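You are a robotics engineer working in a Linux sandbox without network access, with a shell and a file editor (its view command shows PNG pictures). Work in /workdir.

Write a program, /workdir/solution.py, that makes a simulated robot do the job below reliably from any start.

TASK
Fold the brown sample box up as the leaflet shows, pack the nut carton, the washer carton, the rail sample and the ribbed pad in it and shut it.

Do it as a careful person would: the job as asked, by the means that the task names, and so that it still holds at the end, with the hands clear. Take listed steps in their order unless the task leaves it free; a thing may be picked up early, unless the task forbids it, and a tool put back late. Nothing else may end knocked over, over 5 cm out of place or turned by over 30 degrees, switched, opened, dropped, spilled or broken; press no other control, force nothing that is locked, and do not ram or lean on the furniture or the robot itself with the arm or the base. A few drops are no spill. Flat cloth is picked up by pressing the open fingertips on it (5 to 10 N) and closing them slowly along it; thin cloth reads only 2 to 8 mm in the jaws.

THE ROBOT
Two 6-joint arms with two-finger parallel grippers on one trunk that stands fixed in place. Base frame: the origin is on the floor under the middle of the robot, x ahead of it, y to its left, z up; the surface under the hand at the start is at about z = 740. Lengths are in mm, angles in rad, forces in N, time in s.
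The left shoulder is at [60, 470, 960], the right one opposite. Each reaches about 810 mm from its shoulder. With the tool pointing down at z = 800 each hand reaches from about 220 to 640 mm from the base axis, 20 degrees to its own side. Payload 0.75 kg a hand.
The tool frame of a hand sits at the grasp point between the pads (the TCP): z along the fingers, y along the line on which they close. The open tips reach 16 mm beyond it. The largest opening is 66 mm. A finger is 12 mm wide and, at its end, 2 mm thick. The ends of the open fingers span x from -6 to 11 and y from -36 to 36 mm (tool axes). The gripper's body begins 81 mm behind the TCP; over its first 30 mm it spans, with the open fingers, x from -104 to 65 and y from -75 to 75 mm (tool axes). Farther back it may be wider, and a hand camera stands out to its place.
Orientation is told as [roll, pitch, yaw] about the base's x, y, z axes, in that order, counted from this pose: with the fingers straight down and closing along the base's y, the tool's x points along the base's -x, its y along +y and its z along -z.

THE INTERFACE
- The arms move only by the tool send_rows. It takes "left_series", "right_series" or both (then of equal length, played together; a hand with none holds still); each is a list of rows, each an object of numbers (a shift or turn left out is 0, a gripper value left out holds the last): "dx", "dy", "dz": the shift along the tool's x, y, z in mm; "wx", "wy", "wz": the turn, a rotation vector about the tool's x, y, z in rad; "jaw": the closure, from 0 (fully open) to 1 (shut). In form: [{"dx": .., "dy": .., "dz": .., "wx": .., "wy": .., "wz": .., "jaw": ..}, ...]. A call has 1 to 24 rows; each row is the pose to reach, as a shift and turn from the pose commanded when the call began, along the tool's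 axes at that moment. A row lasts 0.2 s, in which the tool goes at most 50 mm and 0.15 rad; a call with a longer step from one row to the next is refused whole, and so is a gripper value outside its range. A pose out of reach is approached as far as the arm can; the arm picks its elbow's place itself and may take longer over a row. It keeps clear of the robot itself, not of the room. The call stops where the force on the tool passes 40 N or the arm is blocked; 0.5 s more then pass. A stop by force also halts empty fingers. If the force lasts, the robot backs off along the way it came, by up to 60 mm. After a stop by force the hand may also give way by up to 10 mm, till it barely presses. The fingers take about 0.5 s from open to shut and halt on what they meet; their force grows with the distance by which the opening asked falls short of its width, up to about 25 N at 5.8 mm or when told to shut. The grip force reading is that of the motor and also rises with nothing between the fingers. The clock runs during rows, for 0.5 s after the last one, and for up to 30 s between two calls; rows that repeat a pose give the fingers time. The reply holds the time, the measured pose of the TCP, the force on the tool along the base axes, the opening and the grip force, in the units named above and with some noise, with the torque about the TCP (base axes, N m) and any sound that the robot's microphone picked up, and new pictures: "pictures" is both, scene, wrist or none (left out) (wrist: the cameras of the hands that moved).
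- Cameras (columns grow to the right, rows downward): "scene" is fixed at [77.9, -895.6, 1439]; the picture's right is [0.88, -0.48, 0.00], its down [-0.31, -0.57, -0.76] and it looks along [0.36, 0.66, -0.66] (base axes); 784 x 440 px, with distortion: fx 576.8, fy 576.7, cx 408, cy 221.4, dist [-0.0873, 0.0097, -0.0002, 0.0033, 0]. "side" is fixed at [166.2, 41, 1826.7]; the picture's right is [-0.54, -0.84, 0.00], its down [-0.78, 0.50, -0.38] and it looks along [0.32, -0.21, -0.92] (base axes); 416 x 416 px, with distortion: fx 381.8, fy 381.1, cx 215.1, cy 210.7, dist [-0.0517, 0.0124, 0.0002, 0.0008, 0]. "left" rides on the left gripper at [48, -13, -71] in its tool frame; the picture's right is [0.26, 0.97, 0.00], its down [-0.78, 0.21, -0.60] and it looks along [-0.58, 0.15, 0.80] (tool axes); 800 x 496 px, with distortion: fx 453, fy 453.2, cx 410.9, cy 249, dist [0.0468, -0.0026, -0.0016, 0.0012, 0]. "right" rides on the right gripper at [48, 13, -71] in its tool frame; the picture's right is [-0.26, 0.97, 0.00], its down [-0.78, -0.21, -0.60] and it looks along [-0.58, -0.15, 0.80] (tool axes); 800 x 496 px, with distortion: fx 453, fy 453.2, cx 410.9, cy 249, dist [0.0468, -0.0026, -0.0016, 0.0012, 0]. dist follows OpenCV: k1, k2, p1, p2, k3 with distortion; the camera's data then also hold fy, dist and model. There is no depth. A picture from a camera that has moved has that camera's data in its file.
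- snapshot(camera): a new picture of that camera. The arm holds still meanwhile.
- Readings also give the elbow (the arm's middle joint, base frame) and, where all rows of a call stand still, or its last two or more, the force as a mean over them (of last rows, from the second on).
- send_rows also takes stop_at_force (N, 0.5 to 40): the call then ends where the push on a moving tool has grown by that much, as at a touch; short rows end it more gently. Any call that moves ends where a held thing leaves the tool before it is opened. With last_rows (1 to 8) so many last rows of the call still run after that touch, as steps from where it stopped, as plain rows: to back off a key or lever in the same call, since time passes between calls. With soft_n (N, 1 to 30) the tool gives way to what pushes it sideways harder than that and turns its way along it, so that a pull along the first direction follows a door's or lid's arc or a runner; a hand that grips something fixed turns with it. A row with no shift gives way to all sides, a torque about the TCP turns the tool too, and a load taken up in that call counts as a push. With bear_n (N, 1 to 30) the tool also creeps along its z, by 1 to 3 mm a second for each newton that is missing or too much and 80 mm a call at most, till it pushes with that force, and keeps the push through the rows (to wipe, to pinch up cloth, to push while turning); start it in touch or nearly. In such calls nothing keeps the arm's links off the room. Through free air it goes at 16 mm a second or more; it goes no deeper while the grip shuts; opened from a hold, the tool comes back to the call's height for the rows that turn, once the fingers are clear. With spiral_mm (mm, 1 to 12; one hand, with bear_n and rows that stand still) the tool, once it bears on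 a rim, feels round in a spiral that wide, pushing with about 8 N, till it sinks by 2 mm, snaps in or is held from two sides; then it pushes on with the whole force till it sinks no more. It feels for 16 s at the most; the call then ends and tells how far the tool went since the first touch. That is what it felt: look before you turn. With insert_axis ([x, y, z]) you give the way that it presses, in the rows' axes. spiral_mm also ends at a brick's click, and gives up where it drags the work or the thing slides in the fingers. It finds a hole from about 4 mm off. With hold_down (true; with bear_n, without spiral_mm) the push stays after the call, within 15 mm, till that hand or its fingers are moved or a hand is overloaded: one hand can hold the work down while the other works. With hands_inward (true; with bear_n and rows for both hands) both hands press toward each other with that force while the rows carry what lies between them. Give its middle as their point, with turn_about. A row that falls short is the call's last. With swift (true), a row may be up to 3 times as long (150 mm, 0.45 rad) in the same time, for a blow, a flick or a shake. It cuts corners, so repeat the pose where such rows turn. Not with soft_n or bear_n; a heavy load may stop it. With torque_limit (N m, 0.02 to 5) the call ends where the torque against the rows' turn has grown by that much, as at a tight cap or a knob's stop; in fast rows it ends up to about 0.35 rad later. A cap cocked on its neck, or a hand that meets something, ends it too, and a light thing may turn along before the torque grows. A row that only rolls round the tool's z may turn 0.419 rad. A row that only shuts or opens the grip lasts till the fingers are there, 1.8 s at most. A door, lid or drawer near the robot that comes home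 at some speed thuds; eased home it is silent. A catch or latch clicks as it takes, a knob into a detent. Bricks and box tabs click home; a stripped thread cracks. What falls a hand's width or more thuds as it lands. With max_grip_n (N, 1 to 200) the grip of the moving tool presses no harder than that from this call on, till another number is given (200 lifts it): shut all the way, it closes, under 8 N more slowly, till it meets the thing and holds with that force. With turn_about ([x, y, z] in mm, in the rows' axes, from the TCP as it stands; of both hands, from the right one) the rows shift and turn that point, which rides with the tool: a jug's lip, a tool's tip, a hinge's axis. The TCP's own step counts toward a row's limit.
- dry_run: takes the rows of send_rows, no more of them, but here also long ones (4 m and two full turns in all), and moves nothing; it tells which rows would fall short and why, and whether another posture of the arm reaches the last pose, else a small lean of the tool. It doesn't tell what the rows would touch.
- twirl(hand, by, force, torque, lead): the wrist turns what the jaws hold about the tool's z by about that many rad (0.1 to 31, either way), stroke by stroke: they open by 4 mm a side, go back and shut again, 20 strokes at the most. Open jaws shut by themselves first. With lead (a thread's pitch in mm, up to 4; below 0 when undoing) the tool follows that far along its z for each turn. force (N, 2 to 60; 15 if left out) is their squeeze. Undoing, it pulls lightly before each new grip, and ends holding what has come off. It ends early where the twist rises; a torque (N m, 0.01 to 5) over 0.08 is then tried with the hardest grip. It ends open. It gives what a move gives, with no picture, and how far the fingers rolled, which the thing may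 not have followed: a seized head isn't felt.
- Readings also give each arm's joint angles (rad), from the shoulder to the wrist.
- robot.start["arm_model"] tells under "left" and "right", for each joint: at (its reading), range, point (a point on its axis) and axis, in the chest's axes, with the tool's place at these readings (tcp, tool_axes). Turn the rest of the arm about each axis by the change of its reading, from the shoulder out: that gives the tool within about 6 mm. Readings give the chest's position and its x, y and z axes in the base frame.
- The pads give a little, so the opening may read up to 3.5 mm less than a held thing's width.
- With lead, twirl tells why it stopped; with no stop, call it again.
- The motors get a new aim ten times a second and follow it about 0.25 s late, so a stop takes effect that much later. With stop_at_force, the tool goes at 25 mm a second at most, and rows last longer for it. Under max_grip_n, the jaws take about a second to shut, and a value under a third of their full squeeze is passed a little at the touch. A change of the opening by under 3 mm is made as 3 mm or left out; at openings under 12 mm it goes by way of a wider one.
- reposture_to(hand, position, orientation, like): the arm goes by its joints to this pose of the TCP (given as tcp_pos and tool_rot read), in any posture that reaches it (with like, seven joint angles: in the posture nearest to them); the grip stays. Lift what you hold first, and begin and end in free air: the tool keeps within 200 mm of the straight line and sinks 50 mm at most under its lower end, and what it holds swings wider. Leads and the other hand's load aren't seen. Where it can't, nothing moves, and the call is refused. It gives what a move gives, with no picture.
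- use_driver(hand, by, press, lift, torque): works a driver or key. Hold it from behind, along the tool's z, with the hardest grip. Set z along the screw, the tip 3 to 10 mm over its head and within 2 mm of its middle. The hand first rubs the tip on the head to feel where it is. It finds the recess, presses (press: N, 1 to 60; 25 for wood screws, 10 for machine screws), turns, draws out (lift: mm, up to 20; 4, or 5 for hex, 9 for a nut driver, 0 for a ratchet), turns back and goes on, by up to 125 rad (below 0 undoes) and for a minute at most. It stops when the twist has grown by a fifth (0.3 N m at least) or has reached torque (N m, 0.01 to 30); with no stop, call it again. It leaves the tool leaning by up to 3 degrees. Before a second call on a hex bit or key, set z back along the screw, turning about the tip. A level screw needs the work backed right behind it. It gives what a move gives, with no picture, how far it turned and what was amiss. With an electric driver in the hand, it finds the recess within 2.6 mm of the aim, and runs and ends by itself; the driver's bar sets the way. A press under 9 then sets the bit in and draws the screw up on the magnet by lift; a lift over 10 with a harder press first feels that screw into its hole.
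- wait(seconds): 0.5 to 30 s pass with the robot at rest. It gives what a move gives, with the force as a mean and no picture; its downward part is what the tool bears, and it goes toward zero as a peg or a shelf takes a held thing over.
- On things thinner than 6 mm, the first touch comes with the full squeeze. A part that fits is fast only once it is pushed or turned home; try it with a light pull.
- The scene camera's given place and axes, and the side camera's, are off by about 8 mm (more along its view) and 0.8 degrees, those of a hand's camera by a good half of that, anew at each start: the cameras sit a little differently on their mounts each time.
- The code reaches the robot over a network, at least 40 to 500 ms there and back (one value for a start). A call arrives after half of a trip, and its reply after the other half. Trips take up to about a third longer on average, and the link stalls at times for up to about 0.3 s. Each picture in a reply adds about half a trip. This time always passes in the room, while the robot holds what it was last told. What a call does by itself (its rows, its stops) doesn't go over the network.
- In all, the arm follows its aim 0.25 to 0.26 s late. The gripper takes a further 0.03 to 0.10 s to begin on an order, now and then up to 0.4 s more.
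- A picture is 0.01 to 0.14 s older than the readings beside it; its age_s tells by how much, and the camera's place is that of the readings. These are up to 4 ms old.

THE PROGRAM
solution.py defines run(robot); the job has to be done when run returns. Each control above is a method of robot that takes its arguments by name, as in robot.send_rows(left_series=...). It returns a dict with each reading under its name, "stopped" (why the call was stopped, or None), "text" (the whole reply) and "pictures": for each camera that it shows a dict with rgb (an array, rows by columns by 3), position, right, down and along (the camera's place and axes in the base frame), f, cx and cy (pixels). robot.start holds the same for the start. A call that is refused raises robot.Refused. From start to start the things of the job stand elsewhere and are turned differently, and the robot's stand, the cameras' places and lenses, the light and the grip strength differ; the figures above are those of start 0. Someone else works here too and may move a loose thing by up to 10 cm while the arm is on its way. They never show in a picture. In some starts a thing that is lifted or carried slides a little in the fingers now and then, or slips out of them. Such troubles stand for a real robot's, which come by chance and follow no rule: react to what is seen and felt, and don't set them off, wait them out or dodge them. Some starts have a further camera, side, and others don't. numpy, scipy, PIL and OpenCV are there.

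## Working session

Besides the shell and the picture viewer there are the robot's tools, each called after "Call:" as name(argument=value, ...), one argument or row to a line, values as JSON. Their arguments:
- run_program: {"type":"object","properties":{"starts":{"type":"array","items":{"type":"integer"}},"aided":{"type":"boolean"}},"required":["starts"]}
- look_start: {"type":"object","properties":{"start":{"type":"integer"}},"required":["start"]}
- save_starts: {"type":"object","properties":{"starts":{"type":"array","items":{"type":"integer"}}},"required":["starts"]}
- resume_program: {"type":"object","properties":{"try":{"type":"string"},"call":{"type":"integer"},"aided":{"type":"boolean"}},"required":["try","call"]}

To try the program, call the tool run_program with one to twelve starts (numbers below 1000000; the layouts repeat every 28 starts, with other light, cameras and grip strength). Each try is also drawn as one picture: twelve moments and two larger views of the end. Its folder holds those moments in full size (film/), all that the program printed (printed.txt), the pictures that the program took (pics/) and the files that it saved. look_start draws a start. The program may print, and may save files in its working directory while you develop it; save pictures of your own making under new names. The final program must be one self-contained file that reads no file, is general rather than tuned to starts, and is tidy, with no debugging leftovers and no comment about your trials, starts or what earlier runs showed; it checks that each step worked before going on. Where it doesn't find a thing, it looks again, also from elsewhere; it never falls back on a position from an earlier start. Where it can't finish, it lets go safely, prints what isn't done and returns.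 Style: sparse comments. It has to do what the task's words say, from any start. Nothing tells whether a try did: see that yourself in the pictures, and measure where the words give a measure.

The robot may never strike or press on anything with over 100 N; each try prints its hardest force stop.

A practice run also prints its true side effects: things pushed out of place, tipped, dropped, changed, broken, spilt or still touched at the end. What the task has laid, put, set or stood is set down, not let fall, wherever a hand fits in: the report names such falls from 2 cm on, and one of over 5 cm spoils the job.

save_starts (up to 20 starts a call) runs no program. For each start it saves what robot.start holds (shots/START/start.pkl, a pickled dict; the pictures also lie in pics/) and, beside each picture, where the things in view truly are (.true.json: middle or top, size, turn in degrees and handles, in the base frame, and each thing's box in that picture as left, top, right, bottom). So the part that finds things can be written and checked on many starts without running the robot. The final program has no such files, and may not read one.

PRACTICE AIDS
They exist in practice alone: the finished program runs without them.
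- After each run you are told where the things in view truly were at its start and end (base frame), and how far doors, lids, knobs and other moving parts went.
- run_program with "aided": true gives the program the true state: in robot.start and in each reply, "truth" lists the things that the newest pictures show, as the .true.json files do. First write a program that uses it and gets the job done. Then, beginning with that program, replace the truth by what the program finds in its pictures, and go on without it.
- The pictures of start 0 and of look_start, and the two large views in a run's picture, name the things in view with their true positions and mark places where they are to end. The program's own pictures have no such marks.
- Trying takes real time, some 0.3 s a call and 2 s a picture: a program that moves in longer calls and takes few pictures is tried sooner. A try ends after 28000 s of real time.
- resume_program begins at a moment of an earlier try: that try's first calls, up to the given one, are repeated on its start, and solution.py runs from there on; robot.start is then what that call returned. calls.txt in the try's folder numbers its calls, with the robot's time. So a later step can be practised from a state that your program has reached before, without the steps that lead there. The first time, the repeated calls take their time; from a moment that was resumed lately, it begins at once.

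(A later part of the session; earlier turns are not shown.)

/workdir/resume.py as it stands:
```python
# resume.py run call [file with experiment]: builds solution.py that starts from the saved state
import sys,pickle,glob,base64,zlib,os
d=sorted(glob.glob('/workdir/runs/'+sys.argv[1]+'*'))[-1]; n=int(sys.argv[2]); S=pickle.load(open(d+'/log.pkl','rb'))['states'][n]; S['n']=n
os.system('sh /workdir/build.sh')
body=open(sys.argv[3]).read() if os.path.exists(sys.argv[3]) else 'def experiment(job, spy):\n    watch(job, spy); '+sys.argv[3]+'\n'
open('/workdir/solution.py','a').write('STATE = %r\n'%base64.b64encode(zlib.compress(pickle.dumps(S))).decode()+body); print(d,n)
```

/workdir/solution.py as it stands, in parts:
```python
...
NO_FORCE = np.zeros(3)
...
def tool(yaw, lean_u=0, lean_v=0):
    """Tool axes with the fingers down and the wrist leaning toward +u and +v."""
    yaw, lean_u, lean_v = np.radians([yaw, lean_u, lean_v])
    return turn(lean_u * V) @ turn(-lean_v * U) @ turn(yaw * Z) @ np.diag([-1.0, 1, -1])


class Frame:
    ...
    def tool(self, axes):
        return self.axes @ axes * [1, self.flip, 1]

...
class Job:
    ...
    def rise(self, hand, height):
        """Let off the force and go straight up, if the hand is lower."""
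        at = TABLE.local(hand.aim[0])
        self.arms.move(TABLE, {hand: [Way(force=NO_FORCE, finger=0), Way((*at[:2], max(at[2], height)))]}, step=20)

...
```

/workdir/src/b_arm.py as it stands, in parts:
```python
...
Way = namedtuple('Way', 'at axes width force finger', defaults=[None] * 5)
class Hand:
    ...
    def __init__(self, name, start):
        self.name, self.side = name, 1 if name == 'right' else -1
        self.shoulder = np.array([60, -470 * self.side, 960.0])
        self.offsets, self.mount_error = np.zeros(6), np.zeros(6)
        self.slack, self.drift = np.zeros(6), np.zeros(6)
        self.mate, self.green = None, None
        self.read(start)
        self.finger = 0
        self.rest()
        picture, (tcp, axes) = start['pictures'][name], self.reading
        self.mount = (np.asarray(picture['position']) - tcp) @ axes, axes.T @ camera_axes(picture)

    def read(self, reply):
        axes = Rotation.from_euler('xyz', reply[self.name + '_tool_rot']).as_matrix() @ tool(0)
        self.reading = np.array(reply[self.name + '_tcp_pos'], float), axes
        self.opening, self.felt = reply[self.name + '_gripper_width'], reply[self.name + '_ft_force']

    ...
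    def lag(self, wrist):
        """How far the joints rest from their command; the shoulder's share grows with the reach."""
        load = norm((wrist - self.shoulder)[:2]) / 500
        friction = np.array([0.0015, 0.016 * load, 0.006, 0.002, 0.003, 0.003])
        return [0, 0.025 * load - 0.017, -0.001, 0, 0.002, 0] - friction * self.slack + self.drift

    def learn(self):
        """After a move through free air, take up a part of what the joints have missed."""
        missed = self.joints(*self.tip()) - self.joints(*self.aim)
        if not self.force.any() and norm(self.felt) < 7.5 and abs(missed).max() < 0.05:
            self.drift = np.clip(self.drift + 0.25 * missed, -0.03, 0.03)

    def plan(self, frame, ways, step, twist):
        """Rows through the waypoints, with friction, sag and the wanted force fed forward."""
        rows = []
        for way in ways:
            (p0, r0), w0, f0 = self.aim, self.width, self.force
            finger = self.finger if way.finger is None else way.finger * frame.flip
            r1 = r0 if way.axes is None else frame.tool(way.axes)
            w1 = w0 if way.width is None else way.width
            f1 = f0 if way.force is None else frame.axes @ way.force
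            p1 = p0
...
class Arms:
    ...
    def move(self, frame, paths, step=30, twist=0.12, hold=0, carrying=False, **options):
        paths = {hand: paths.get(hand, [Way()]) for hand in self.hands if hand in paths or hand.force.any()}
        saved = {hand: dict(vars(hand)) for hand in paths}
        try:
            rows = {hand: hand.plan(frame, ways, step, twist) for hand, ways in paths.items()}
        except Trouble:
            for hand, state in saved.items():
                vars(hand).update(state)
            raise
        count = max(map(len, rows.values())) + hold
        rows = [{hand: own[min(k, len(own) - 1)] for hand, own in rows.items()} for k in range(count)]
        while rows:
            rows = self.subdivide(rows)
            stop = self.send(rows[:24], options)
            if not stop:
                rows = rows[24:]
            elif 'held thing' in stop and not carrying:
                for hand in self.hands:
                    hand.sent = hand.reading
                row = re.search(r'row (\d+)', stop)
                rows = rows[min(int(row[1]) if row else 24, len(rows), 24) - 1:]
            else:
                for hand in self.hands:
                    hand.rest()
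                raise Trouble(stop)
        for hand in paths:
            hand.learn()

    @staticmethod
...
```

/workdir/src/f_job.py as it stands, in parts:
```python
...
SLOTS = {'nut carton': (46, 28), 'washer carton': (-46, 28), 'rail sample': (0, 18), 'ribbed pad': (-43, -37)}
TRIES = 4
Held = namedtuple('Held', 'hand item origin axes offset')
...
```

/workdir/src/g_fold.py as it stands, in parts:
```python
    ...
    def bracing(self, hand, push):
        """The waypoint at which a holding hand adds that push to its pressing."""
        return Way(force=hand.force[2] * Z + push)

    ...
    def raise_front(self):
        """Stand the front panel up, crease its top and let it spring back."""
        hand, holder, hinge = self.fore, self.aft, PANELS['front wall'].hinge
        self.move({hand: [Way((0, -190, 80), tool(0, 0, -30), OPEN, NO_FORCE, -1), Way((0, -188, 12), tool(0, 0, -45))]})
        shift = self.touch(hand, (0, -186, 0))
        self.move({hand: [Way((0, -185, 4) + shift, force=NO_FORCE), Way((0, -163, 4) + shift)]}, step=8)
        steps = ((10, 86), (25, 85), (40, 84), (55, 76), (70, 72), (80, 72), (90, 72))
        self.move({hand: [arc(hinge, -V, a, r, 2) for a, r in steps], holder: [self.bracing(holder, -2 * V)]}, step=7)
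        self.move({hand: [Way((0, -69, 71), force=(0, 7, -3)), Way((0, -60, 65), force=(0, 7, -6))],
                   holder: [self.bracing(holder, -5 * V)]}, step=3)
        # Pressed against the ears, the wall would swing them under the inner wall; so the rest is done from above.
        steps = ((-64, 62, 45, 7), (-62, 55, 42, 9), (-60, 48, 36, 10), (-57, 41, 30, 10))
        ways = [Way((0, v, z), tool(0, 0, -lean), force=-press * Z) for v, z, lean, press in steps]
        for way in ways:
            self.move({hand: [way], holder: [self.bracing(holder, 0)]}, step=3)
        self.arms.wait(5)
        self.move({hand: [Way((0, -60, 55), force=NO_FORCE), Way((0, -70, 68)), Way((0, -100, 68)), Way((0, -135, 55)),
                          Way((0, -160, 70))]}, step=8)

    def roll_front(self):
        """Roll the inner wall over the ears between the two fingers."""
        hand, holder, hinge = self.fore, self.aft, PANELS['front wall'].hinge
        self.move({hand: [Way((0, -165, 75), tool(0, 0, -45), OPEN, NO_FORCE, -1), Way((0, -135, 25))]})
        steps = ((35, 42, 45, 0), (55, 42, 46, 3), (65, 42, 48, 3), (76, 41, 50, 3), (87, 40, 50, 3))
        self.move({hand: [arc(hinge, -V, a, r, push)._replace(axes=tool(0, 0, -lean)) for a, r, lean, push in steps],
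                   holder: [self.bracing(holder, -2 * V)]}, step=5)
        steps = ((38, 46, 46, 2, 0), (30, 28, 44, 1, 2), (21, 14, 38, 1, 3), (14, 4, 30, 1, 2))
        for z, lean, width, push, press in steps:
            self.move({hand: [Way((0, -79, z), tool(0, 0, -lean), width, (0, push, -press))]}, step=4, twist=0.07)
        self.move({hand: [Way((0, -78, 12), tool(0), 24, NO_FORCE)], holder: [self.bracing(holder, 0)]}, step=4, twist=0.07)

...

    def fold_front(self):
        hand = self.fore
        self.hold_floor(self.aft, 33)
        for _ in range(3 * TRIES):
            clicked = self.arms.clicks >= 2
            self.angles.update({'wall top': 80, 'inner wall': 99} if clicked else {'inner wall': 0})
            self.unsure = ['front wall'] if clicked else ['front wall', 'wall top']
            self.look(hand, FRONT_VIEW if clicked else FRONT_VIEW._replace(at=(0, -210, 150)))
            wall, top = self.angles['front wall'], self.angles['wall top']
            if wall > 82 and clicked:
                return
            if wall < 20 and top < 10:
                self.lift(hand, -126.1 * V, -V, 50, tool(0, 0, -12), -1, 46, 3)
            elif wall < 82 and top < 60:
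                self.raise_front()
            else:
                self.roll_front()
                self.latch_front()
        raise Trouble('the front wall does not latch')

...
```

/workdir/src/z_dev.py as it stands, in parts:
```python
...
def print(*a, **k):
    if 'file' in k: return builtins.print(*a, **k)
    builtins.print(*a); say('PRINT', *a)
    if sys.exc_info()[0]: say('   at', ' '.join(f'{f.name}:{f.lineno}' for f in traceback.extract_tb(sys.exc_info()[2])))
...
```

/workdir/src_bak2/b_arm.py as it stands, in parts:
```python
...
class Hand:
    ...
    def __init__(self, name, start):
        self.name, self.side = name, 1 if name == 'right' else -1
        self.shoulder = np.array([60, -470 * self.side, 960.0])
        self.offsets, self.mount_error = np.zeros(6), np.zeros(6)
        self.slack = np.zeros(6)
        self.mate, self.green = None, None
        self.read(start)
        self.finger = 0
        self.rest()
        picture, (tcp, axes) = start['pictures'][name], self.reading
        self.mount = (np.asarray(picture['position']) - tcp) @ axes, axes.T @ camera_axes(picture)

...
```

```bash
cd /workdir; grep -A40 "^#265" runs/054*/out.txt | grep -v truth | cut -c1-170; python3 - <<'E'
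import pickle,glob,numpy as np
np.set_printoptions(precision=1,suppress=True)
L=pickle.load(open(glob.glob('/workdir/runs/054*')[0]+'/log.pkl','rb'))['log']
for n in range(266,288):
    e=L[n-1]
    if 'qerr' in e and 'right' in e['qerr']: print(n,e['qerr']['right'][0]*1000,e['qerr']['right'][4]*1000,e['qerr']['right'][2])
print(L[268]['text'][:900])
E
```

```text
#265 roll_front:1386 t=541.1 r [ -0. -80.  42.] lag [-0.8  3.7  0. ] w66.0 | l [ 1. 30.  5.] lag [-4.4 -2.7 -1.9] w20.2
#266 roll_front:1390 t=542.5 r [  0. -79.  39.] lag [1.  3.5 0.4] w46.1
#267 roll_front:1390 t=544.6 r [  0. -79.  30.] lag [ 1.2  2.5 -1. ] w43.2
#268 roll_front:1390 t=546.0 r [  0. -79.  21.] lag [1.8 2.4 3.8] w36.7
   STOP stopped in row 3 (right hand): the held thing left the tool; the commanded pose is now the measured 
#270 roll_front:1390 t=548.6 r [  0. -79.  14.] lag [3.9 2.9 5.8] w29.9
   STOP stopped in row 1 (right hand): the held thing left the tool; the commanded pose is now the measured 
#272 roll_front:1391 t=550.8 r [ -0. -78.  12.] lag [3.9 1.8 7.8] w23.3 | l [ 1. 30.  5.] lag [-4.  -2.2 -2.1] w20.0
#273 latch_front:1397 t=553.4 r [ -0. -73.  17.] lag [2.7 5.3 4.5] w17.9
#274 latch_front:1399 t=554.9 r [ -0. -73.  17.] lag [2.1 4.7 4.8] w18.2
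#275 latch_front:1400 t=556.9 r [  0. -74.  12.] lag [2.4 5.8 9.3] w18.2
#276 latch_front:1397 t=559.3 r [ -0. -73.  17.] lag [2.  3.4 5.1] w14.8
#277 latch_front:1399 t=560.9 r [ -0. -73.  17.] lag [2.  3.3 5.3] w15.3
#278 latch_front:1400 t=562.8 r [  0. -74.  12.] lag [ 2.8  4.3 10. ] w16.2
#279 latch_front:1397 t=565.0 r [ -0. -73.  17.] lag [2.6 0.9 5.5] w8.3
#280 latch_front:1399 t=566.6 r [ -0. -73.  17.] lag [2.5 0.8 5.5] w8.3
#281 latch_front:1400 t=568.6 r [  0. -74.  12.] lag [2.9 2.4 9.5] w9.8
#282 latch_front:1397 t=570.7 r [ -0. -73.  17.] lag [5.7 0.1 9.7] w8.5
#283 latch_front:1399 t=572.3 r [ -0. -73.  17.] lag [ 5.7  0.1 10.1] w9.0
   ! heard: click, click
#284 latch_front:1400 t=574.3 r [  0. -74.  12.] lag [ 6.   0.2 10.7] w10.1
#285 latch_front:1403 t=575.7 r [  0. -74.  12.] lag [6.2 0.4 5.5] w30.2
#286 rise:885 t=577.4 r [ 406. -111.   95.] lag [ 3.  -1.3  6.1] w30.2
#287 look:961 t=581.2 r [ -20. -160.  210.] lag [-0.6 -1.4  3. ] w66.0
LOOK 288 [410.5 -36.8] -4.8 front wall=104/90?
PRINT done 581.2
266 [ -0.6   9.7  -8.9  22.1  11.8 -13.8] [-0.1 -6.  16.9 18.5 -9.1 -9.6] [ 1.  1. -1. -1. -1.  1.]
267 [ -1.3   9.5 -11.1  12.5   4.9 -12.8] [ -0.1  -5.4  16.9  18.5 -15.1  -9.6] [ 1.  1. -1. -1.  1.  1.]
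268 [ 1.5 -5.  -4.5 -2.5 -1.6 13.6] [ -0.1  -4.8  16.9  18.5 -15.1  -9.6] [ 1.  1. -1. -1.  1.  1.]
270 [ -0.8  -3.2 -16.6  -4.4  10.1   5.5] [ -0.1  -4.3  16.9  18.5 -15.1  -9.6] [ 1.  1. -1. -1.  1.  1.]
272 [  1.7  -8.2 -14.4 -14.6  14.9  11.5] [ -0.1  -4.1  16.9  18.5 -15.1  -9.6] [ 1.  1. -1. -1.  1.  1.]
273 [  6.8  -2.2 -13.6 -11.8  -1.1  16.2] [  2.9  27.9   5.7  18.5 -15.1  -3.6] [-1.  -1.   0.9 -1.   1.  -1. ]
274 [  6.2  -3.1 -12.6  -9.5   2.1   4.3] [  2.9  27.9   5.7  18.5 -15.1  -3.6] [-1.  -1.   0.9 -1.   1.  -1. ]
275 [  8.  -11.6 -14.1 -11.9   8.1   8.7] [ 2.9 -4.2  4.9 18.5 -9.1 -3.6] [-1.  1.  1. -1. -1. -1.]
276 [  5.8  -5.6  -9.2 -12.7   3.1   8.6] [  1.9  27.9  16.9  18.5 -15.1  -5.6] [-0.4 -1.  -1.  -1.   1.  -0.4]
277 [  5.7  -6.2  -8.8 -12.7   3.3   8.5] [  1.9  27.9  16.9  18.5 -15.1  -5.6] [-0.4 -1.  -1.  -1.   1.  -0.4]
278 [  7.6 -12.2 -14.4 -16.8  13.3  16.3] [ -0.1  -4.   16.9  18.5 -15.1  -9.6] [ 1.  1. -1. -1.  1.  1.]
279 [  0.8  -7.   -8.1 -10.    9.8   2. ] [  2.9  27.9   5.7  14.5 -15.1  -3.6] [-1.  -1.   0.9  1.   1.  -1. ]
280 [  0.8  -7.4  -7.3 -10.1   9.4   2. ] [  2.9  27.9   5.7  14.5 -15.1  -3.6] [-1.  -1.   0.9  1.   1.  -1. ]
281 [  4.2 -15.8  -7.5 -16.9  10.6   7.6] [ 2.9 26.4  4.9 14.5 -9.1 -3.6] [-1. -1.  1.  1. -1. -1.]
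282 [ -3.1 -15.7  -7.2 -14.9   9.8  16.4] [ -0.1  26.7  16.9  18.5 -15.1  -9.6] [ 1.  -0.9 -1.  -1.   1.   1. ]
283 [ -1.8 -14.8 -10.5 -18.6  14.7  14.5] [ -0.1  26.7  16.9  18.5 -15.1  -9.6] [ 1.  -0.9 -1.  -1.   1.   1. ]
284 [ -1.7 -11.3 -17.4 -17.8  22.5  11.9] [ -0.1  -3.8  16.9  18.5 -15.1  -9.6] [ 1.  1. -1. -1.  1.  1.]
285 [ -1.3  -2.5 -15.5 -19.7  10.   15.3] [ -0.4  -4.4  13.   13.6 -12.6  -5.8] [ 1.  1. -1. -1.  1.  1.]
286 [ -0.7  -7.6  -7.2 -12.9  10.   -2.2] [ -0.6  27.2  11.2   6.3 -10.1  -0.3] [ 1. -1. -1.  1.  1. -1.]
287 [  1.4 -10.9   5.7  -5.5  -0.1   2.5] [  2.4  19.6  -0.8   6.3 -10.1  -0.3] [-1. -1.  1.  1.  1. -1.]
time_s: 547.9
left_tcp_pos: [409.1, 2.9, 757.6]
left_tool_rot: [0.012, 0.585, 1.508]
left_ft_force: [-0.8, 1.0, 2.6]
left_torque: [0.02, -0.19, 0.07]
left_gripper_width: 20.4
left_grip_force: 1.2
left_joint angles: [0.784, 0.874, 0.0, 1.353, 0.759, 0.66, 1.733]
left_elbow: [249.9, 280.9, 1107.0]
right_tcp_pos: [409.9, -100.3, 774.1]
right_tool_rot: [0.026, -0.042, -0.039]
right_ft_force: [-4.0, -4.0, 0.9]
right_torque: [0.28, -0.18, 0.0]
right_gripper_width: 29.9
right_grip_force: 2.4
right_joint angles: [0.819, 0.754, 0.0, 1.398, -0.017, 0.944, 0.866]
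right_elbow: [230.1, -288.1, 1138.0]
left joints allow a turn about the tool's z of: [4.712, -1.222]
right joints allow a turn about the tool's z of: [2.094, -3.84]
chest position: [-0.1, 0.1, 960.1]
chest axes: [[1.0, 0.0, 0.0001], [0.0, 1.0, -0.0001], [-0.0001, 0.0001, 1.0]]
stops so far: 1, the hardest at 40 N
stopped in row 3 (right ha
```

```bash
cd /workdir; python3 - <<'E'
def sub(f,a,b):
    s=open('src/'+f).read(); assert s.count(a)==1,(f,a,s.count(a)); open('src/'+f,'w').write(s.replace(a,b))
s=open('src/b_arm.py').read()
a=s.index("\n    def learn(self):"); b=s.index("\n    def plan(")
s=s[:a]+s[b:]; open('src/b_arm.py','w').write(s)
sub('b_arm.py',"self.slack, self.drift = np.zeros(6), np.zeros(6)","self.slack = np.zeros(6)")
sub('b_arm.py'," + self.drift\n","\n")
sub('b_arm.py',"        for hand in paths:\n            hand.learn()\n","")
s=open('src/g_fold.py').read()
a=s.index("        steps = ((38, 46, 46, 2, 0)"); b=s.index("    def fold_front(self):")
s=s[:a]+'''        steps = ((38, 46, 46, 2, 0), (30, 28, 44, 1, 2), (21, 14, 40, 1, 3), (13, 4, 36, 1, 3))
        for z, lean, width, push, press in steps:
            self.move({hand: [Way((0, -79, z), tool(0, 0, -lean), width, (0, push, -press))]}, step=4, twist=0.07)

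    def latch_front(self):
        """Pinch the tabs over their slots, lifting them off the floor, then ease the pinch so that they can drop in."""
        hand, holder = self.fore, self.aft
        for lean in (0, 5, -6, 8):
            self.move({hand: [Way((0, -79, 9), tool(0), min(hand.opening + 8, 34), -2 * Z, -1)],
                       holder: [self.bracing(holder, 3 * V)]}, step=4, twist=0.07, hold=1, max_grip_n=200)
            self.move({hand: [Way((0, -73, 13), width=10, force=2 * Z, finger=0), Way((0, -73, 16), width=0, force=3 * Z)]},
                      step=2, hold=6)
            if hand.opening < 12:
                self.move({hand: [Way()]}, hold=2, max_grip_n=5)
                self.move({hand: [Way((0, -74, 11), tool(0, 0, lean), force=-4 * Z)]}, step=2, twist=0.05, hold=4)
            if self.arms.clicks >= 2:
                break
        self.move({hand: [Way(width=30, force=NO_FORCE)], holder: [self.bracing(holder, 0)]}, hold=2, max_grip_n=200)
        self.rise(hand, 95)

'''+s[b:]
open('src/g_fold.py','w').write(s)
sub('g_fold.py',"""            if wall > 82 and clicked:
                return""","""            if wall > 82 and clicked:
                self.angles['front wall'] = 90
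                return""")
sub('g_fold.py',"""        ways = [Way((0, v, z), tool(0, 0, -lean), force=-press * Z) for v, z, lean, press in steps]
        for way in ways:
            self.move({hand: [way], holder: [self.bracing(holder, 0)]}, step=3)
""","""        self.move({hand: [Way((0, v, z), tool(0, 0, -lean), force=-press * Z) for v, z, lean, press in steps],
                   holder: [self.bracing(holder, 0)]}, step=2.5)
""")
E
python3 resume.py 051_start20 177 "steps(job, spy, 4, 7)"; sed -i 's/^TRIES = 4/TRIES = 2/' solution.py
```

```text
/workdir/runs/051_start20 177
```

Call:
resume_program(
  try="051_start20",
  call=177,
  aided=true,
)

```text
start 20: the program ran to its end; ended at 757 s after 153 calls; force stops 1, the hardest at 40 N; side effects: none; picture: runs/055_start20/film.png
truly, at the start (base frame, mm): brown sample box middle [396.0, -31.0, 741.0], turned 9.0 degrees; nut carton middle [701.0, 294.0, 749.0], turned -84.0 degrees; brown sample box inside top [395.0, -29.0, 743.0], turned 9.0 degrees; washer carton middle [557.0, 275.0, 749.0], turned -82.0 degrees; rail sample middle [384.0, -423.0, 750.0], turned -176.0 degrees; ribbed pad middle [555.0, -273.0, 749.0], turned 51.0 degrees; trestle foot middle [450.0, 750.0, 767.0], turned -90.0 degrees; brown sample box inner wall middle [419.0, -184.0, 741.0], turned to 0.0 degrees (shut 90.0, open 0.0); brown sample box wall top middle [415.0, -157.0, 741.0], turned to -0.0 degrees (shut 90.0, open 0.0); trestle post middle [490.0, 970.0, 825.0], turned -90.0 degrees; brown sample box front wall middle [411.0, -130.0, 741.0], turned to -0.0 degrees (shut 90.0, open 0.0); brown sample box left front ear middle [292.0, -150.0, 741.0], turned to -0.0 degrees (shut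 90.0, open 0.0); brown sample box left side middle [276.0, -49.0, 741.0], turned to 0.0 degrees (shut 90.0, open 0.0); brown sample box right front ear middle [530.0, -114.0, 741.0], turned to -0.0 degrees (shut 90.0, open 0.0); leaflet middle [719.0, 750.0, 873.0], turned -90.0 degrees; post cap middle [470.0, 525.0, 750.0], turned -90.0 degrees
truly, at the end (base frame, mm): brown sample box middle [413.0, -53.0, 741.0], turned -8.0 degrees; nut carton middle [617.0, 367.0, 749.0], turned -75.0 degrees; brown sample box inside top [413.0, -52.0, 743.0], turned -8.0 degrees; washer carton middle [575.0, 286.0, 749.0], turned -52.0 degrees; rail sample middle [384.0, -423.0, 750.0], turned -176.0 degrees; ribbed pad middle [555.0, -273.0, 749.0], turned 51.0 degrees; brown sample box lid flap middle [444.0, 174.0, 858.0], turned to 52.0 degrees (shut 90.0, open 0.0); brown sample box wall top middle [403.0, -126.0, 790.0], turned to 80.4 degrees (shut 90.0, open 0.0); brown sample box front wall middle [402.0, -129.0, 766.0], turned to 89.5 degrees (shut 90.0, open 0.0); brown sample box inner wall middle [403.0, -122.0, 767.0], turned to 98.6 degrees (shut 90.0, open 0.0); brown sample box left front ear middle [337.0, -117.0, 765.0], turned to 89.6 degrees (shut 90.0, open 0.0); brown sample box right front ear middle [470.0, -135.0, 766.0], turned to 89.8 degrees (shut 90.0, open 0.0); brown sample box lid middle [437.0, 123.0, 791.0], turned to 39.7 degrees (shut 90.0, open 0.0); brown sample box right lid wing middle [525.0, 101.0, 807.0], turned to 97.4 degrees (shut 90.0, open 0.0); brown sample box left lid wing middle [346.0, 125.0, 807.0], turned to 94.5 degrees (shut 90.0, open 0.0); brown sample box left side middle [318.0, -40.0, 766.0], turned to 90.9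 degrees (shut 90.0, open 0.0)
truly, parts that move: brown sample box inner wall turns from 90 (shut) to 0 (open) degrees: 0 at the start, 0 to 109.5 on the way, 98.6 at the end; brown sample box wall top turns from 90 (shut) to 0 (open) degrees: -0 at the start, -0.1 to 98.6 on the way, 80.4 at the end; brown sample box front wall turns from 90 (shut) to 0 (open) degrees: -0 at the start, -0 to 91.4 on the way, 89.5 at the end; brown sample box left front ear turns from 90 (shut) to 0 (open) degrees: -0 at the start, -49.8 to 154.4 on the way, 89.6 at the end; brown sample box left side turns from 90 (shut) to 0 (open) degrees: 0 at the start, 0 to 152 on the way, 90.9 at the end; brown sample box right front ear turns from 90 (shut) to 0 (open) degrees: -0 at the start, -8.4 to 141.8 on the way, 89.8 at the end; brown sample box lid turns from 90 (shut) to 0 (open) degrees: 0 at the start, -0.3 to 85.3 on the way, 39.7 at the end; brown sample box back wall turns from 90 (shut) to 0 (open) degrees: -0 at the start, -0.1 to 2.1 on the way, 2.1 at the end
fold the back wall up: the back wall does not stay up
done 756.6
```

```bash
cd /workdir; python3 fl.py "lift|touch|_front" 055 | head -50; grep "LOOK\|PRINT\|STOP" runs/055*/out.txt | cut -c1-140 | head -30
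```

```text
055_start20
186 lift:265 [1, -182, 6] F [0, 0, -4] 0/0/0 ears 89 84 w66.1  
187 touch885 [2, -181, -1] F [9, 9, -13] 0/0/0 ears 89 84 w66.1  
188 lift:267 [1, -176, 0] F [5, 21, -13] 0/0/0 ears 89 84 w66.1  
189 lift:269 [1, -166, 34] F [3, 12, 3] 3/22/15 ears 89 84 w66.1  
190 lift:270 [1, -182, 28] F [-7, -6, 5] 0/10/0 ears 89 84 w66.1  
194 raise357 [3, -186, 10] F [-1, 0, -3] 0/10/0 ears 89 84 w66.1  
195 touch885 [4, -186, 1] F [6, 8, -17] 0/10/0 ears 89 84 w65.0  
196 raise359 [1, -166, 3] F [6, 4, -4] 1/10/0 ears 89 84 w66.1  
197 raise361 [3, -79, 70] F [7, 8, -4] 80/18/4 ears 89 88 w66.1  
198 raise362 [-2, -56, 62] F [5, 10, -9] 91/52/10 ears 112 99 w65.8  
199 raise366 [-1, -55, 47] F [10, 12, -25] 86/94/15 ears 97 93 w64.7  
201 raise369 [1, -160, 66] F [-7, -6, 6] 48/54/7 ears 92 84 w66.1  
204 roll_375 [3, -135, 22] F [5, 6, -5] 51/66/8 ears 92 84 w66.1  
205 roll_377 [0, -80, 39] F [6, 9, -4] 84/54/6 ears 92 89 w66.1  
206 roll_381 [2, -78, 38] F [5, 6, -4] 87/55/7 ears 92 92 w46.5  
207 roll_381 [2, -78, 28] F [5, 8, -5] 89/85/11 ears 92 95 w44.0  
208 roll_381 [2, -79, 19] F [4, 6, -7] 90/98/28 ears 92 92 w40.3  
209 roll_381 [3, -76, 12] F [6, 8, -7] 91/99/44 ears 91 91 w35.3  
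210 latch387 [2, -76, 9] F [2, 2, -6] 90/98/50 ears 91 91 w33.9  
211 latch389 [2, -72, 11] F [-12, -15, 14] 90/71/110 ears 90 90 w8.4  
212 latch392 [2, -72, 12] F [-9, -13, 14] 90/71/109 ears 90 90 w9.0  
213 latch393 [2, -72, 10] F [-2, -2, -8] 90/80/101 ears 90 90 w9.0  
214 latch387 [1, -82, 4] F [7, 9, -2] 90/80/99 ears 90 90 w17.4  
215 latch389 [-1, -72, 10] F [-7, -10, 8] 90/80/100 ears 90 90 w8.4 CLICK 
216 latch392 [-1, -72, 10] F [-8, -13, 7] 90/80/100 ears 90 90 w9.0  
217 latch393 [0, -72, 8] F [8, 9, -7] 90/80/100 ears 90 90 w9.8  
218 latch396 [0, -74, 4] F [6, 10, -1] 90/80/99 ears 90 90 w29.7  
LOOK 185 [417.4 -50.6] -5.6 front wall=0/0? wall top=1/-0?
LOOK 193 [417.6 -51.5] -5.5 front wall=0/0? wall top=10/10?
LOOK 203 [418.  -50.8] -5.5 front wall=47/48? wall top=60/54? inner wall=0/7
LOOK 221 [417.1 -50. ] -5.9 front wall=102/90?
LOOK 229 [416.9 -51.7] -5.8 
LOOK 237 [419.2 -52.1] -4.6 wing1=31/28?
LOOK 244 [419.6 -52.1] -4.5 wing1=98/98?
LOOK 252 [413.8 -50.5] -6.9 wing-1=13/8?
LOOK 260 [411.9 -51. ] -7.4 wing-1=29/29?
LOOK 267 [411.9 -51. ] -7.4 wing-1=97/95?
LOOK 275 [412.1 -51.8] -7.5 flap=24/25?
LOOK 281 [412.1 -51.9] -7.4 flap=53/52?
LOOK 290 [413.5 -50.9] -7.5 
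LOOK 303 [414.  -49.4] -7.5 back wall=22/2? lid=0/36
LOOK 310 [415.  -73.9] -7.3 back wall=23/2 lid=0/36
LOOK 323 [414.2 -49.4] -7.6 back wall=29/2? lid=0/40
PRINT fold the back wall up: the back wall does not stay up
PRINT done 756.6
```

```bash
cd /workdir; ls; wc -l src/*; cat src/g_fold.py
```

```text
__pycache__
build.sh
cal.pkl
col.py
colstat.py
core.py
cover.py
dbg1.py
e1.py
exp.py
exp_a.py
exp_b.py
fake.py
fake2.py
fakephys.py
fitcal.py
fitcal2.py
fitcal3.py
fitfing.py
fitout.py
fk_all.sh
fk_sum.py
fl.py
forces.py
geo0.py
kfit.py
kin.py
lag.py
lag2.py
lag3.py
last.png
last.sh
lay.py
lib0.py
lib1.py
lib2.py
log.pkl
mont.py
out.sh
out.txt
pics
resume.py
runs
scan1.py
sh.sh
shots
show.py
solution.py
src
src_bak1
src_bak2
start0
t1.py
t10.py
t11.py
t12.py
t13.py
t14.py
t15.py
t2.py
t3.py
t4.py
t5.py
t6.py
t7.py
t8.py
t9.py
util.py
v
vis.py
vis2.py
x1.py
   95 src/a_geom.py
  218 src/b_arm.py
  163 src/c_see.py
  198 src/d_box.py
  134 src/e_items.py
  440 src/f_job.py
  297 src/g_fold.py
   87 src/z_dev.py
   23 src/zz_exp.py
 1655 total
    # ------------------------------------------------------------ folding

    def hold(self, hand, u, v, axes, width):
        """Press the box down on the table."""
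        self.move({hand: [Way((u, v, 90), axes, width, NO_FORCE, 0), Way((u, v, 10))]})
        self.move({hand: [Way((u, v, CARD)), Way(force=-8 * Z)]}, step=3)
        self.bear_down([hand], 25)
        self.holder = hand

    def bracing(self, hand, push):
        """The waypoint at which a holding hand adds that push to its pressing."""
        return Way(force=hand.force[2] * Z + push)

    def lift(self, hand, hinge, out, length, axes, finger, top=60, squeeze=12):
        """Raise a flat panel by pressing a finger's pad against its cut edge."""
        holder, edge = hand.mate, hinge + length * out
        self.move({hand: [Way(edge + 6 * out + 75 * Z, axes, OPEN, NO_FORCE, finger), Way(edge + 6 * out + 10 * Z)]})
        shift = self.touch(hand, edge + 4 * out)
        self.move({hand: [Way(edge + shift, force=-12 * out - 2 * Z)], holder: [self.bracing(holder, 8 * out)]}, step=2)
        steps = np.linspace((3, 2, 12), (top, 2 + (12 - squeeze) / 2, squeeze), 12)
        self.move({hand: [arc(hinge + shift, out, a, length, *forces) for a, *forces in steps]}, step=length / 16)
        self.move({hand: [Way(edge + 7 * out + 0.85 * length * np.sin(np.radians(top)) * Z, force=NO_FORCE)],
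                   holder: [self.bracing(holder, 0)]}, step=8)
        self.rise(hand, 70)

    def bend(self, hand, hinge, out, length, axes, width, finger, angle, seconds):
        """Reach under a raised panel and push it past its place, since the card springs back."""
        under = [hinge + a * out + z * Z for a, z in ((length + 7, 0.62 * length), (length + 7, 7.5), (length - 2, 7.5),
                                                      (0.78 * length, 0.33 * length), (0.49 * length, 0.58 * length))]
        radius = 0.74 * length
        self.move({hand: [Way(under[0] + 50 * Z, axes, width, NO_FORCE, finger), Way(under[0])]})
        self.move({hand: [Way(at) for at in under[1:]]}, step=6)
        self.move({hand: [arc(hinge, out, a, radius, 3) for a in np.linspace(65, angle, 7)]}, step=6)
        if seconds:
            self.arms.wait(seconds)
        ways = [arc(hinge, out, a, radius) for a in np.linspace(angle - 10, 0.5 * angle - 8, 4)]
        self.move({hand: ways + [Way(hinge + 0.75 * length * out + 78 * Z)]}, step=10)

    def fold(self, hand, name, view, raise_it, bend_it, angle, least):
        """Lift and bend a panel till it stays at the least angle asked for."""
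        bent = False
        for _ in range(2 * TRIES):
            now = self.angles[name]
            if now >= least:
                return
            self.unsure = [name] + [other for other in PANELS if PANELS[other].parent == name and now >= 17]
            if now < 17:
                raise_it()
            else:
                angle = min(angle + (least + 3 - now) / 0.6, angle + 14, 170) if bent and now > 45 else angle
                bend_it(angle)
                bent = True
            self.look(hand, view)
        raise Trouble(f'the {name if isinstance(name, str) else name[0]} does not stay up')

    def hold_floor(self, hand, v=22):
        """Hold the floor with one hand, after the other has made way."""
        sign = 1 if hand is self.aft else -1
        for each in self.arms.hands:
            self.rise(each, 90)
        self.move({self.fore: [FRONT_VIEW], self.aft: [LID_VIEW]})
        self.hold(hand, 0, v * sign, tool(90, 0, (26.5 + v / 4) * sign), 20)

    def fold_sides(self):
        self.hold_floor(self.aft)
        self.look(self.fore, FRONT_VIEW)
        for s in (1, -1):
            hinge, axes = PANELS['side', s].hinge, tool(90, 8 * s, -16 - 6 * s)
            self.fold(self.fore, ('side', s), SIDE_VIEWS[s],
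                      lambda: self.lift(self.fore, hinge - 5 * V, s * U, 48.6, axes, -s),
                      lambda angle: self.bend(self.fore, hinge - 40 * V, s * U, 48.6, axes, OPEN, -s, angle, 15),
                      153 + 4 * s, 83)

    def push_ear(self, hand, s, end):
        corner, axes = np.array([100 * s, 73.3 * end, 0]), tool(90, 3 * s, 30 * end)

        def way(angle, push=0.0, radius=42, height=13):
            along, round_ = heading(angle, end * V, -s * U), heading(angle + 90, end * V, -s * U)
            at = corner + radius * along + height * Z - 4 * abs(np.sin(np.radians(angle))) * round_
            return Way(at, axes, OPEN, push * round_, -s)

        self.move({hand: [way(-40, 0, 47, 80), way(-40, 0, 47)]})
        self.move({hand: [way(a, min(a / 40, 3)) for a in np.linspace(0, 135 if end < 0 else 128, 10)]}, step=7)
        self.arms.wait(8)
        self.move({hand: [way(90), way(50), way(50, 0, 50, 75)]}, step=12)
        # Turning the ear in bends its side outward a little.
        self.move({hand: [Way((125 * s, 40 * end, 75)), Way((125 * s, 40 * end, 30))]})
        self.move({hand: [Way((96 * s, 40 * end, 30), force=-2 * s * U)]}, step=5)
        self.move({hand: [Way((115 * s, 40 * end, 30), force=NO_FORCE), Way((115 * s, 40 * end, 80))]}, step=8)

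    def fold_ears(self):
        for hand, end, kind, view in ((self.fore, -1, 'front ear', FRONT_VIEW), (self.aft, 1, 'back ear', BACK_VIEW)):
            if not hand.mate.force.any():
                self.hold_floor(hand.mate)
                self.look(hand, view)
            for s in (-1, 1):
                for _ in range(TRIES):
                    if self.angles[kind, s] > 45:
                        break
                    self.unsure = [(kind, s)]
                    self.push_ear(hand, s, end)
                    self.look(hand, view)
                if self.angles[kind, s] <= 45:
                    raise Trouble(f'a {kind} does not stay in')

    def raise_front(self):
        """Stand the front panel up, crease its top and let it spring back."""
        hand, holder, hinge = self.fore, self.aft, PANELS['front wall'].hinge
        self.move({hand: [Way((0, -190, 80), tool(0, 0, -30), OPEN, NO_FORCE, -1), Way((0, -188, 12), tool(0, 0, -45))]})
        shift = self.touch(hand, (0, -186, 0))
        self.move({hand: [Way((0, -185, 4) + shift, force=NO_FORCE), Way((0, -163, 4) + shift)]}, step=8)
        steps = ((10, 86), (25, 85), (40, 84), (55, 76), (70, 72), (80, 72), (90, 72))
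        self.move({hand: [arc(hinge, -V, a, r, 2) for a, r in steps], holder: [self.bracing(holder, -2 * V)]}, step=7)
        self.move({hand: [Way((0, -69, 71), force=(0, 7, -3)), Way((0, -60, 65), force=(0, 7, -6))],
                   holder: [self.bracing(holder, -5 * V)]}, step=3)
        # Pressed against the ears, the wall would swing them under the inner wall; so the rest is done from above.
        steps = ((-64, 62, 45, 7), (-62, 55, 42, 9), (-60, 48, 36, 10), (-57, 41, 30, 10))
        self.move({hand: [Way((0, v, z), tool(0, 0, -lean), force=-press * Z) for v, z, lean, press in steps],
                   holder: [self.bracing(holder, 0)]}, step=2.5)
        self.arms.wait(5)
        self.move({hand: [Way((0, -60, 55), force=NO_FORCE), Way((0, -70, 68)), Way((0, -100, 68)), Way((0, -135, 55)),
                          Way((0, -160, 70))]}, step=8)

    def roll_front(self):
        """Roll the inner wall over the ears between the two fingers."""
        hand, holder, hinge = self.fore, self.aft, PANELS['front wall'].hinge
        self.move({hand: [Way((0, -165, 75), tool(0, 0, -45), OPEN, NO_FORCE, -1), Way((0, -135, 25))]})
        steps = ((35, 42, 45, 0), (55, 42, 46, 3), (65, 42, 48, 3), (76, 41, 50, 3), (87, 40, 50, 3))
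        self.move({hand: [arc(hinge, -V, a, r, push)._replace(axes=tool(0, 0, -lean)) for a, r, lean, push in steps],
                   holder: [self.bracing(holder, -2 * V)]}, step=5)
        steps = ((38, 46, 46, 2, 0), (30, 28, 44, 1, 2), (21, 14, 40, 1, 3), (13, 4, 36, 1, 3))
        for z, lean, width, push, press in steps:
            self.move({hand: [Way((0, -79, z), tool(0, 0, -lean), width, (0, push, -press))]}, step=4, twist=0.07)

    def latch_front(self):
        """Pinch the tabs over their slots, lifting them off the floor, then ease the pinch so that they can drop in."""
        hand, holder = self.fore, self.aft
        for lean in (0, 5, -6, 8):
            self.move({hand: [Way((0, -79, 9), tool(0), min(hand.opening + 8, 34), -2 * Z, -1)],
                       holder: [self.bracing(holder, 3 * V)]}, step=4, twist=0.07, hold=1, max_grip_n=200)
            self.move({hand: [Way((0, -73, 13), width=10, force=2 * Z, finger=0), Way((0, -73, 16), width=0, force=3 * Z)]},
                      step=2, hold=6)
            if hand.opening < 12:
                self.move({hand: [Way()]}, hold=2, max_grip_n=5)
                self.move({hand: [Way((0, -74, 11), tool(0, 0, lean), force=-4 * Z)]}, step=2, twist=0.05, hold=4)
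            if self.arms.clicks >= 2:
                break
        self.move({hand: [Way(width=30, force=NO_FORCE)], holder: [self.bracing(holder, 0)]}, hold=2, max_grip_n=200)
        self.rise(hand, 95)

    def fold_front(self):
        hand = self.fore
        self.hold_floor(self.aft, 33)
        for _ in range(3 * TRIES):
            clicked = self.arms.clicks >= 2
            self.angles.update({'wall top': 80, 'inner wall': 99} if clicked else {'inner wall': 0})
            self.unsure = ['front wall'] if clicked else ['front wall', 'wall top']
            self.look(hand, FRONT_VIEW if clicked else FRONT_VIEW._replace(at=(0, -210, 150)))
            wall, top = self.angles['front wall'], self.angles['wall top']
            if wall > 82 and clicked:
                self.angles['front wall'] = 90
                return
            if wall < 20 and top < 10:
                self.lift(hand, -126.1 * V, -V, 50, tool(0, 0, -12), -1, 46, 3)
            elif wall < 82 and top < 60:
                self.raise_front()
            else:
                self.roll_front()
                self.latch_front()
        raise Trouble('the front wall does not latch')

    def crease_lid(self):
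        """Turn the wings and the flap in while the table still backs the lid."""
        hand = self.aft
        for each in self.arms.hands:
            self.rise(each, 90)
        self.move({hand: [LID_VIEW], self.fore: [Way((0, 0, 130), tool(90, 0, -20), 40)]})
        self.hold(self.fore, 0, 146, tool(90, 0, -40), 40)
        self.look(hand, LID_VIEW)
        for s in (1, -1):
            hinge, axes = PANELS['wing', s].hinge, tool(90, 3 * s, 24)
            self.fold(hand, ('wing', s), WING_VIEWS[s],
                      lambda: self.lift(hand, hinge + 195 * V, s * U, 39.6, axes, -s),
                      lambda angle: self.bend(hand, hinge + 218 * V, s * U, 39.6, axes, OPEN, -s, angle, 8), 159, 89)
        # A flap that is bent only part way presses on the front wall, and that keeps the lid shut.
        hinge = PANELS['flap'].hinge
        self.fold(hand, 'flap', LID_VIEW, lambda: self.lift(hand, hinge, V, 39.3, tool(0, 0, 8), 1),
                  lambda angle: self.bend(hand, hinge, V, 39.3, tool(0, 0, 22), 30, 1, angle, 0), 115, 52)

    def raise_lid(self):
        """Slide a finger under the flap's fold, and stand the back wall up by the lid."""
        hand, holder = self.aft, self.fore
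        self.move({hand: [Way((0, 325, 200), tool(0, 0, 38), OPEN, NO_FORCE, 1), Way((0, 320, 90)), Way((0, 312, 14))]})
        self.move({hand: [Way((0, 284, 5))]}, step=8)
        shift = self.touch(hand, (0, 276, 0))
        self.move({hand: [Way(266 * V + shift, force=(0, -6, -1))], holder: [self.bracing(holder, 4 * V)]}, step=3)
        self.move({hand: [Way((0, 250, 5), tool(0, 0, 45), force=NO_FORCE)], holder: [self.bracing(holder, 0)]}, step=4)
        self.move({hand: [lid_way(wall, 17, 120) for wall in (5, 15, 30, 45, 60, 75, 85, 90)]}, step=10)
        self.move({hand: [lid_way(75, 10, 120, 0), lid_way(60, 0, 120, 0), Way((0, 235, 195)), Way((0, 330, 225))]}, step=12)

    def fold_back(self):
        for each in self.arms.hands:
            self.rise(each, 100)
        for _ in range(TRIES):
            if self.angles['back wall'] > 28:
                return
            self.move({self.fore: [Way((0, 0, 130), tool(90, 0, -15)), Way((0, -10, 130), tool(-90, 0, -15))]})
            self.hold(self.fore, 0, -15, tool(-90, 0, -15), 50)
            self.look(self.aft, LID_VIEW)
            self.unsure = ['back wall']
            self.raise_lid()
            self.rise(self.fore, 100)
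            self.look(self.fore, FRONT_VIEW)
        raise Trouble('the back wall does not stay up')

    def shut(self):
        fore, aft = self.fore, self.aft

        def behind(wall, lid, radius):
            return lid_way(wall, lid, radius)._replace(axes=tool(90, 0, 55 - 0.15 * max(lid - 10, 0)))

        self.look(fore, FRONT_VIEW)
        start = lid_way(self.angles['back wall'] - 8, self.angles['lid'], 122, 0).at
        self.move({aft: [Way((0, 330, 225), tool(90, 0, 55), 50, NO_FORCE, 0), Way(start + 70 * V + 40 * Z), Way(start)],
                   fore: [Way((0, -70, 110), tool(-90, 0, -35), 60, NO_FORCE, 0), Way((0, -70, 57))]})
        self.move({fore: [Way((0, -70, 51), force=-3 * Z)]}, step=3)
        self.bear_down([fore], 14)
        self.move({aft: [behind(50, 8, 122), behind(70, 10, 122), behind(85, 12, 110), behind(90, 30, 85)]}, step=10)
        self.move({aft: [behind(90, 42, 70), behind(90, 54, 60)]}, step=6)
        self.move({fore: [Way(force=NO_FORCE), Way((0, -85, 62)), Way((0, -130, 95)),
                          Way((0, -130, 150), tool(0, 0, -10), 42, finger=1)]})
        self.move({aft: [behind(90, 58, 60)]}, step=8)
        self.move({fore: [corner_way(50, 62, 0), corner_way(60, 62, 0)]}, step=6)
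        self.move({aft: [Way((0, 40, 100), force=NO_FORCE), Way((0, 100, 70), tool(90, 0, 35)), Way((0, 100, 38))]})
        self.move({aft: [Way((0, 81, 38), force=-V)]}, step=4)
        for lid, flap, push in ((63, 80, 1), (66, 95, 2), (70, 105, 2.5), (75, 105, 2.5), (79, 102, 2.5)):
            self.move({fore: [corner_way(lid, flap, push)], aft: [Way(force=-(push + 0.5) * V)]}, step=3, twist=0.07)
        self.move({fore: [Way((0, -44, 74), tool(0, 0, -12), 48, -Z)], aft: [Way(force=-V)]}, step=10)
        self.move({fore: [Way((0, -46, 51), force=-5 * Z)]}, step=4)
        self.arms.wait(10)
        self.move({aft: [Way((0, 100, 45), force=NO_FORCE), Way((0, 250, 150))]}, step=15)
        self.rise(fore, 110)
        self.angles.update({'back wall': 88, 'lid': 92, 'flap': 88})
        self.unsure = ['lid']
        self.look(fore, FRONT_VIEW)



    # ------------------------------------------------------------ the whole job

    def let_go(self):
        """Set down what is held, take the pressure off and lift both hands."""
        self.arms.wait(0.5)
        if self.holding():
            origin = self.held.origin
            self.carry(origin, self.held.axes, CARD * self.in_box(self.held.item))
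        self.held = None
        if self.holder and self.holder.aim[0][2] < TABLE_Z + 12:
            self.bear_down([self.holder], 18)
        for hand in sorted(self.arms.hands, key=lambda hand: hand is self.holder):
            self.arms.move(TABLE, {hand: [Way(force=NO_FORCE, finger=0)]})
            if hand.width < OPEN - 1 and hand.opening > hand.width + 1.5:
                self.arms.move(TABLE, {hand: [Way(width=min(hand.opening + 12, OPEN))]}, hold=3, max_grip_n=200)
            if hand.aim[0][2] < TABLE_Z + 100:
                self.arms.move(TABLE, {hand: [Way(TABLE.local(hand.aim[0] - 60 * hand.aim[1][:, 2]))]}, step=12)
            self.rise(hand, 130)

    def attempt(self, name, step):
        for _ in range(TRIES):
            try:
                step()
                return True
            except self.troubles as trouble:
                print(f'{name}: {trouble}')
            for _ in range(2):
                with suppress(*self.troubles):
                    self.let_go()
                    break
        return False

    def steps(self):
        return [('find the box', self.find_things), ('slide the flat box within reach', self.place_blank),
                ('fold the sides up', self.fold_sides), ('turn the ears in', self.fold_ears),
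                ('roll the front wall over', self.fold_front), ('crease the wings and the flap', self.crease_lid),
                ('fold the back wall up', self.fold_back),
                *((f'pack the {item.name}', partial(self.pack, item)) for item in ITEMS),
                ('shut the lid', self.shut)]


def run(robot):
    job = Job(robot)
    steps = job.steps()
    for k, (name, step) in enumerate(steps):
        if not job.attempt(name, step):
            print('Not done:', ', '.join(name for name, _ in steps[k:]))
            return
    print('The box is folded, packed and shut.')
```

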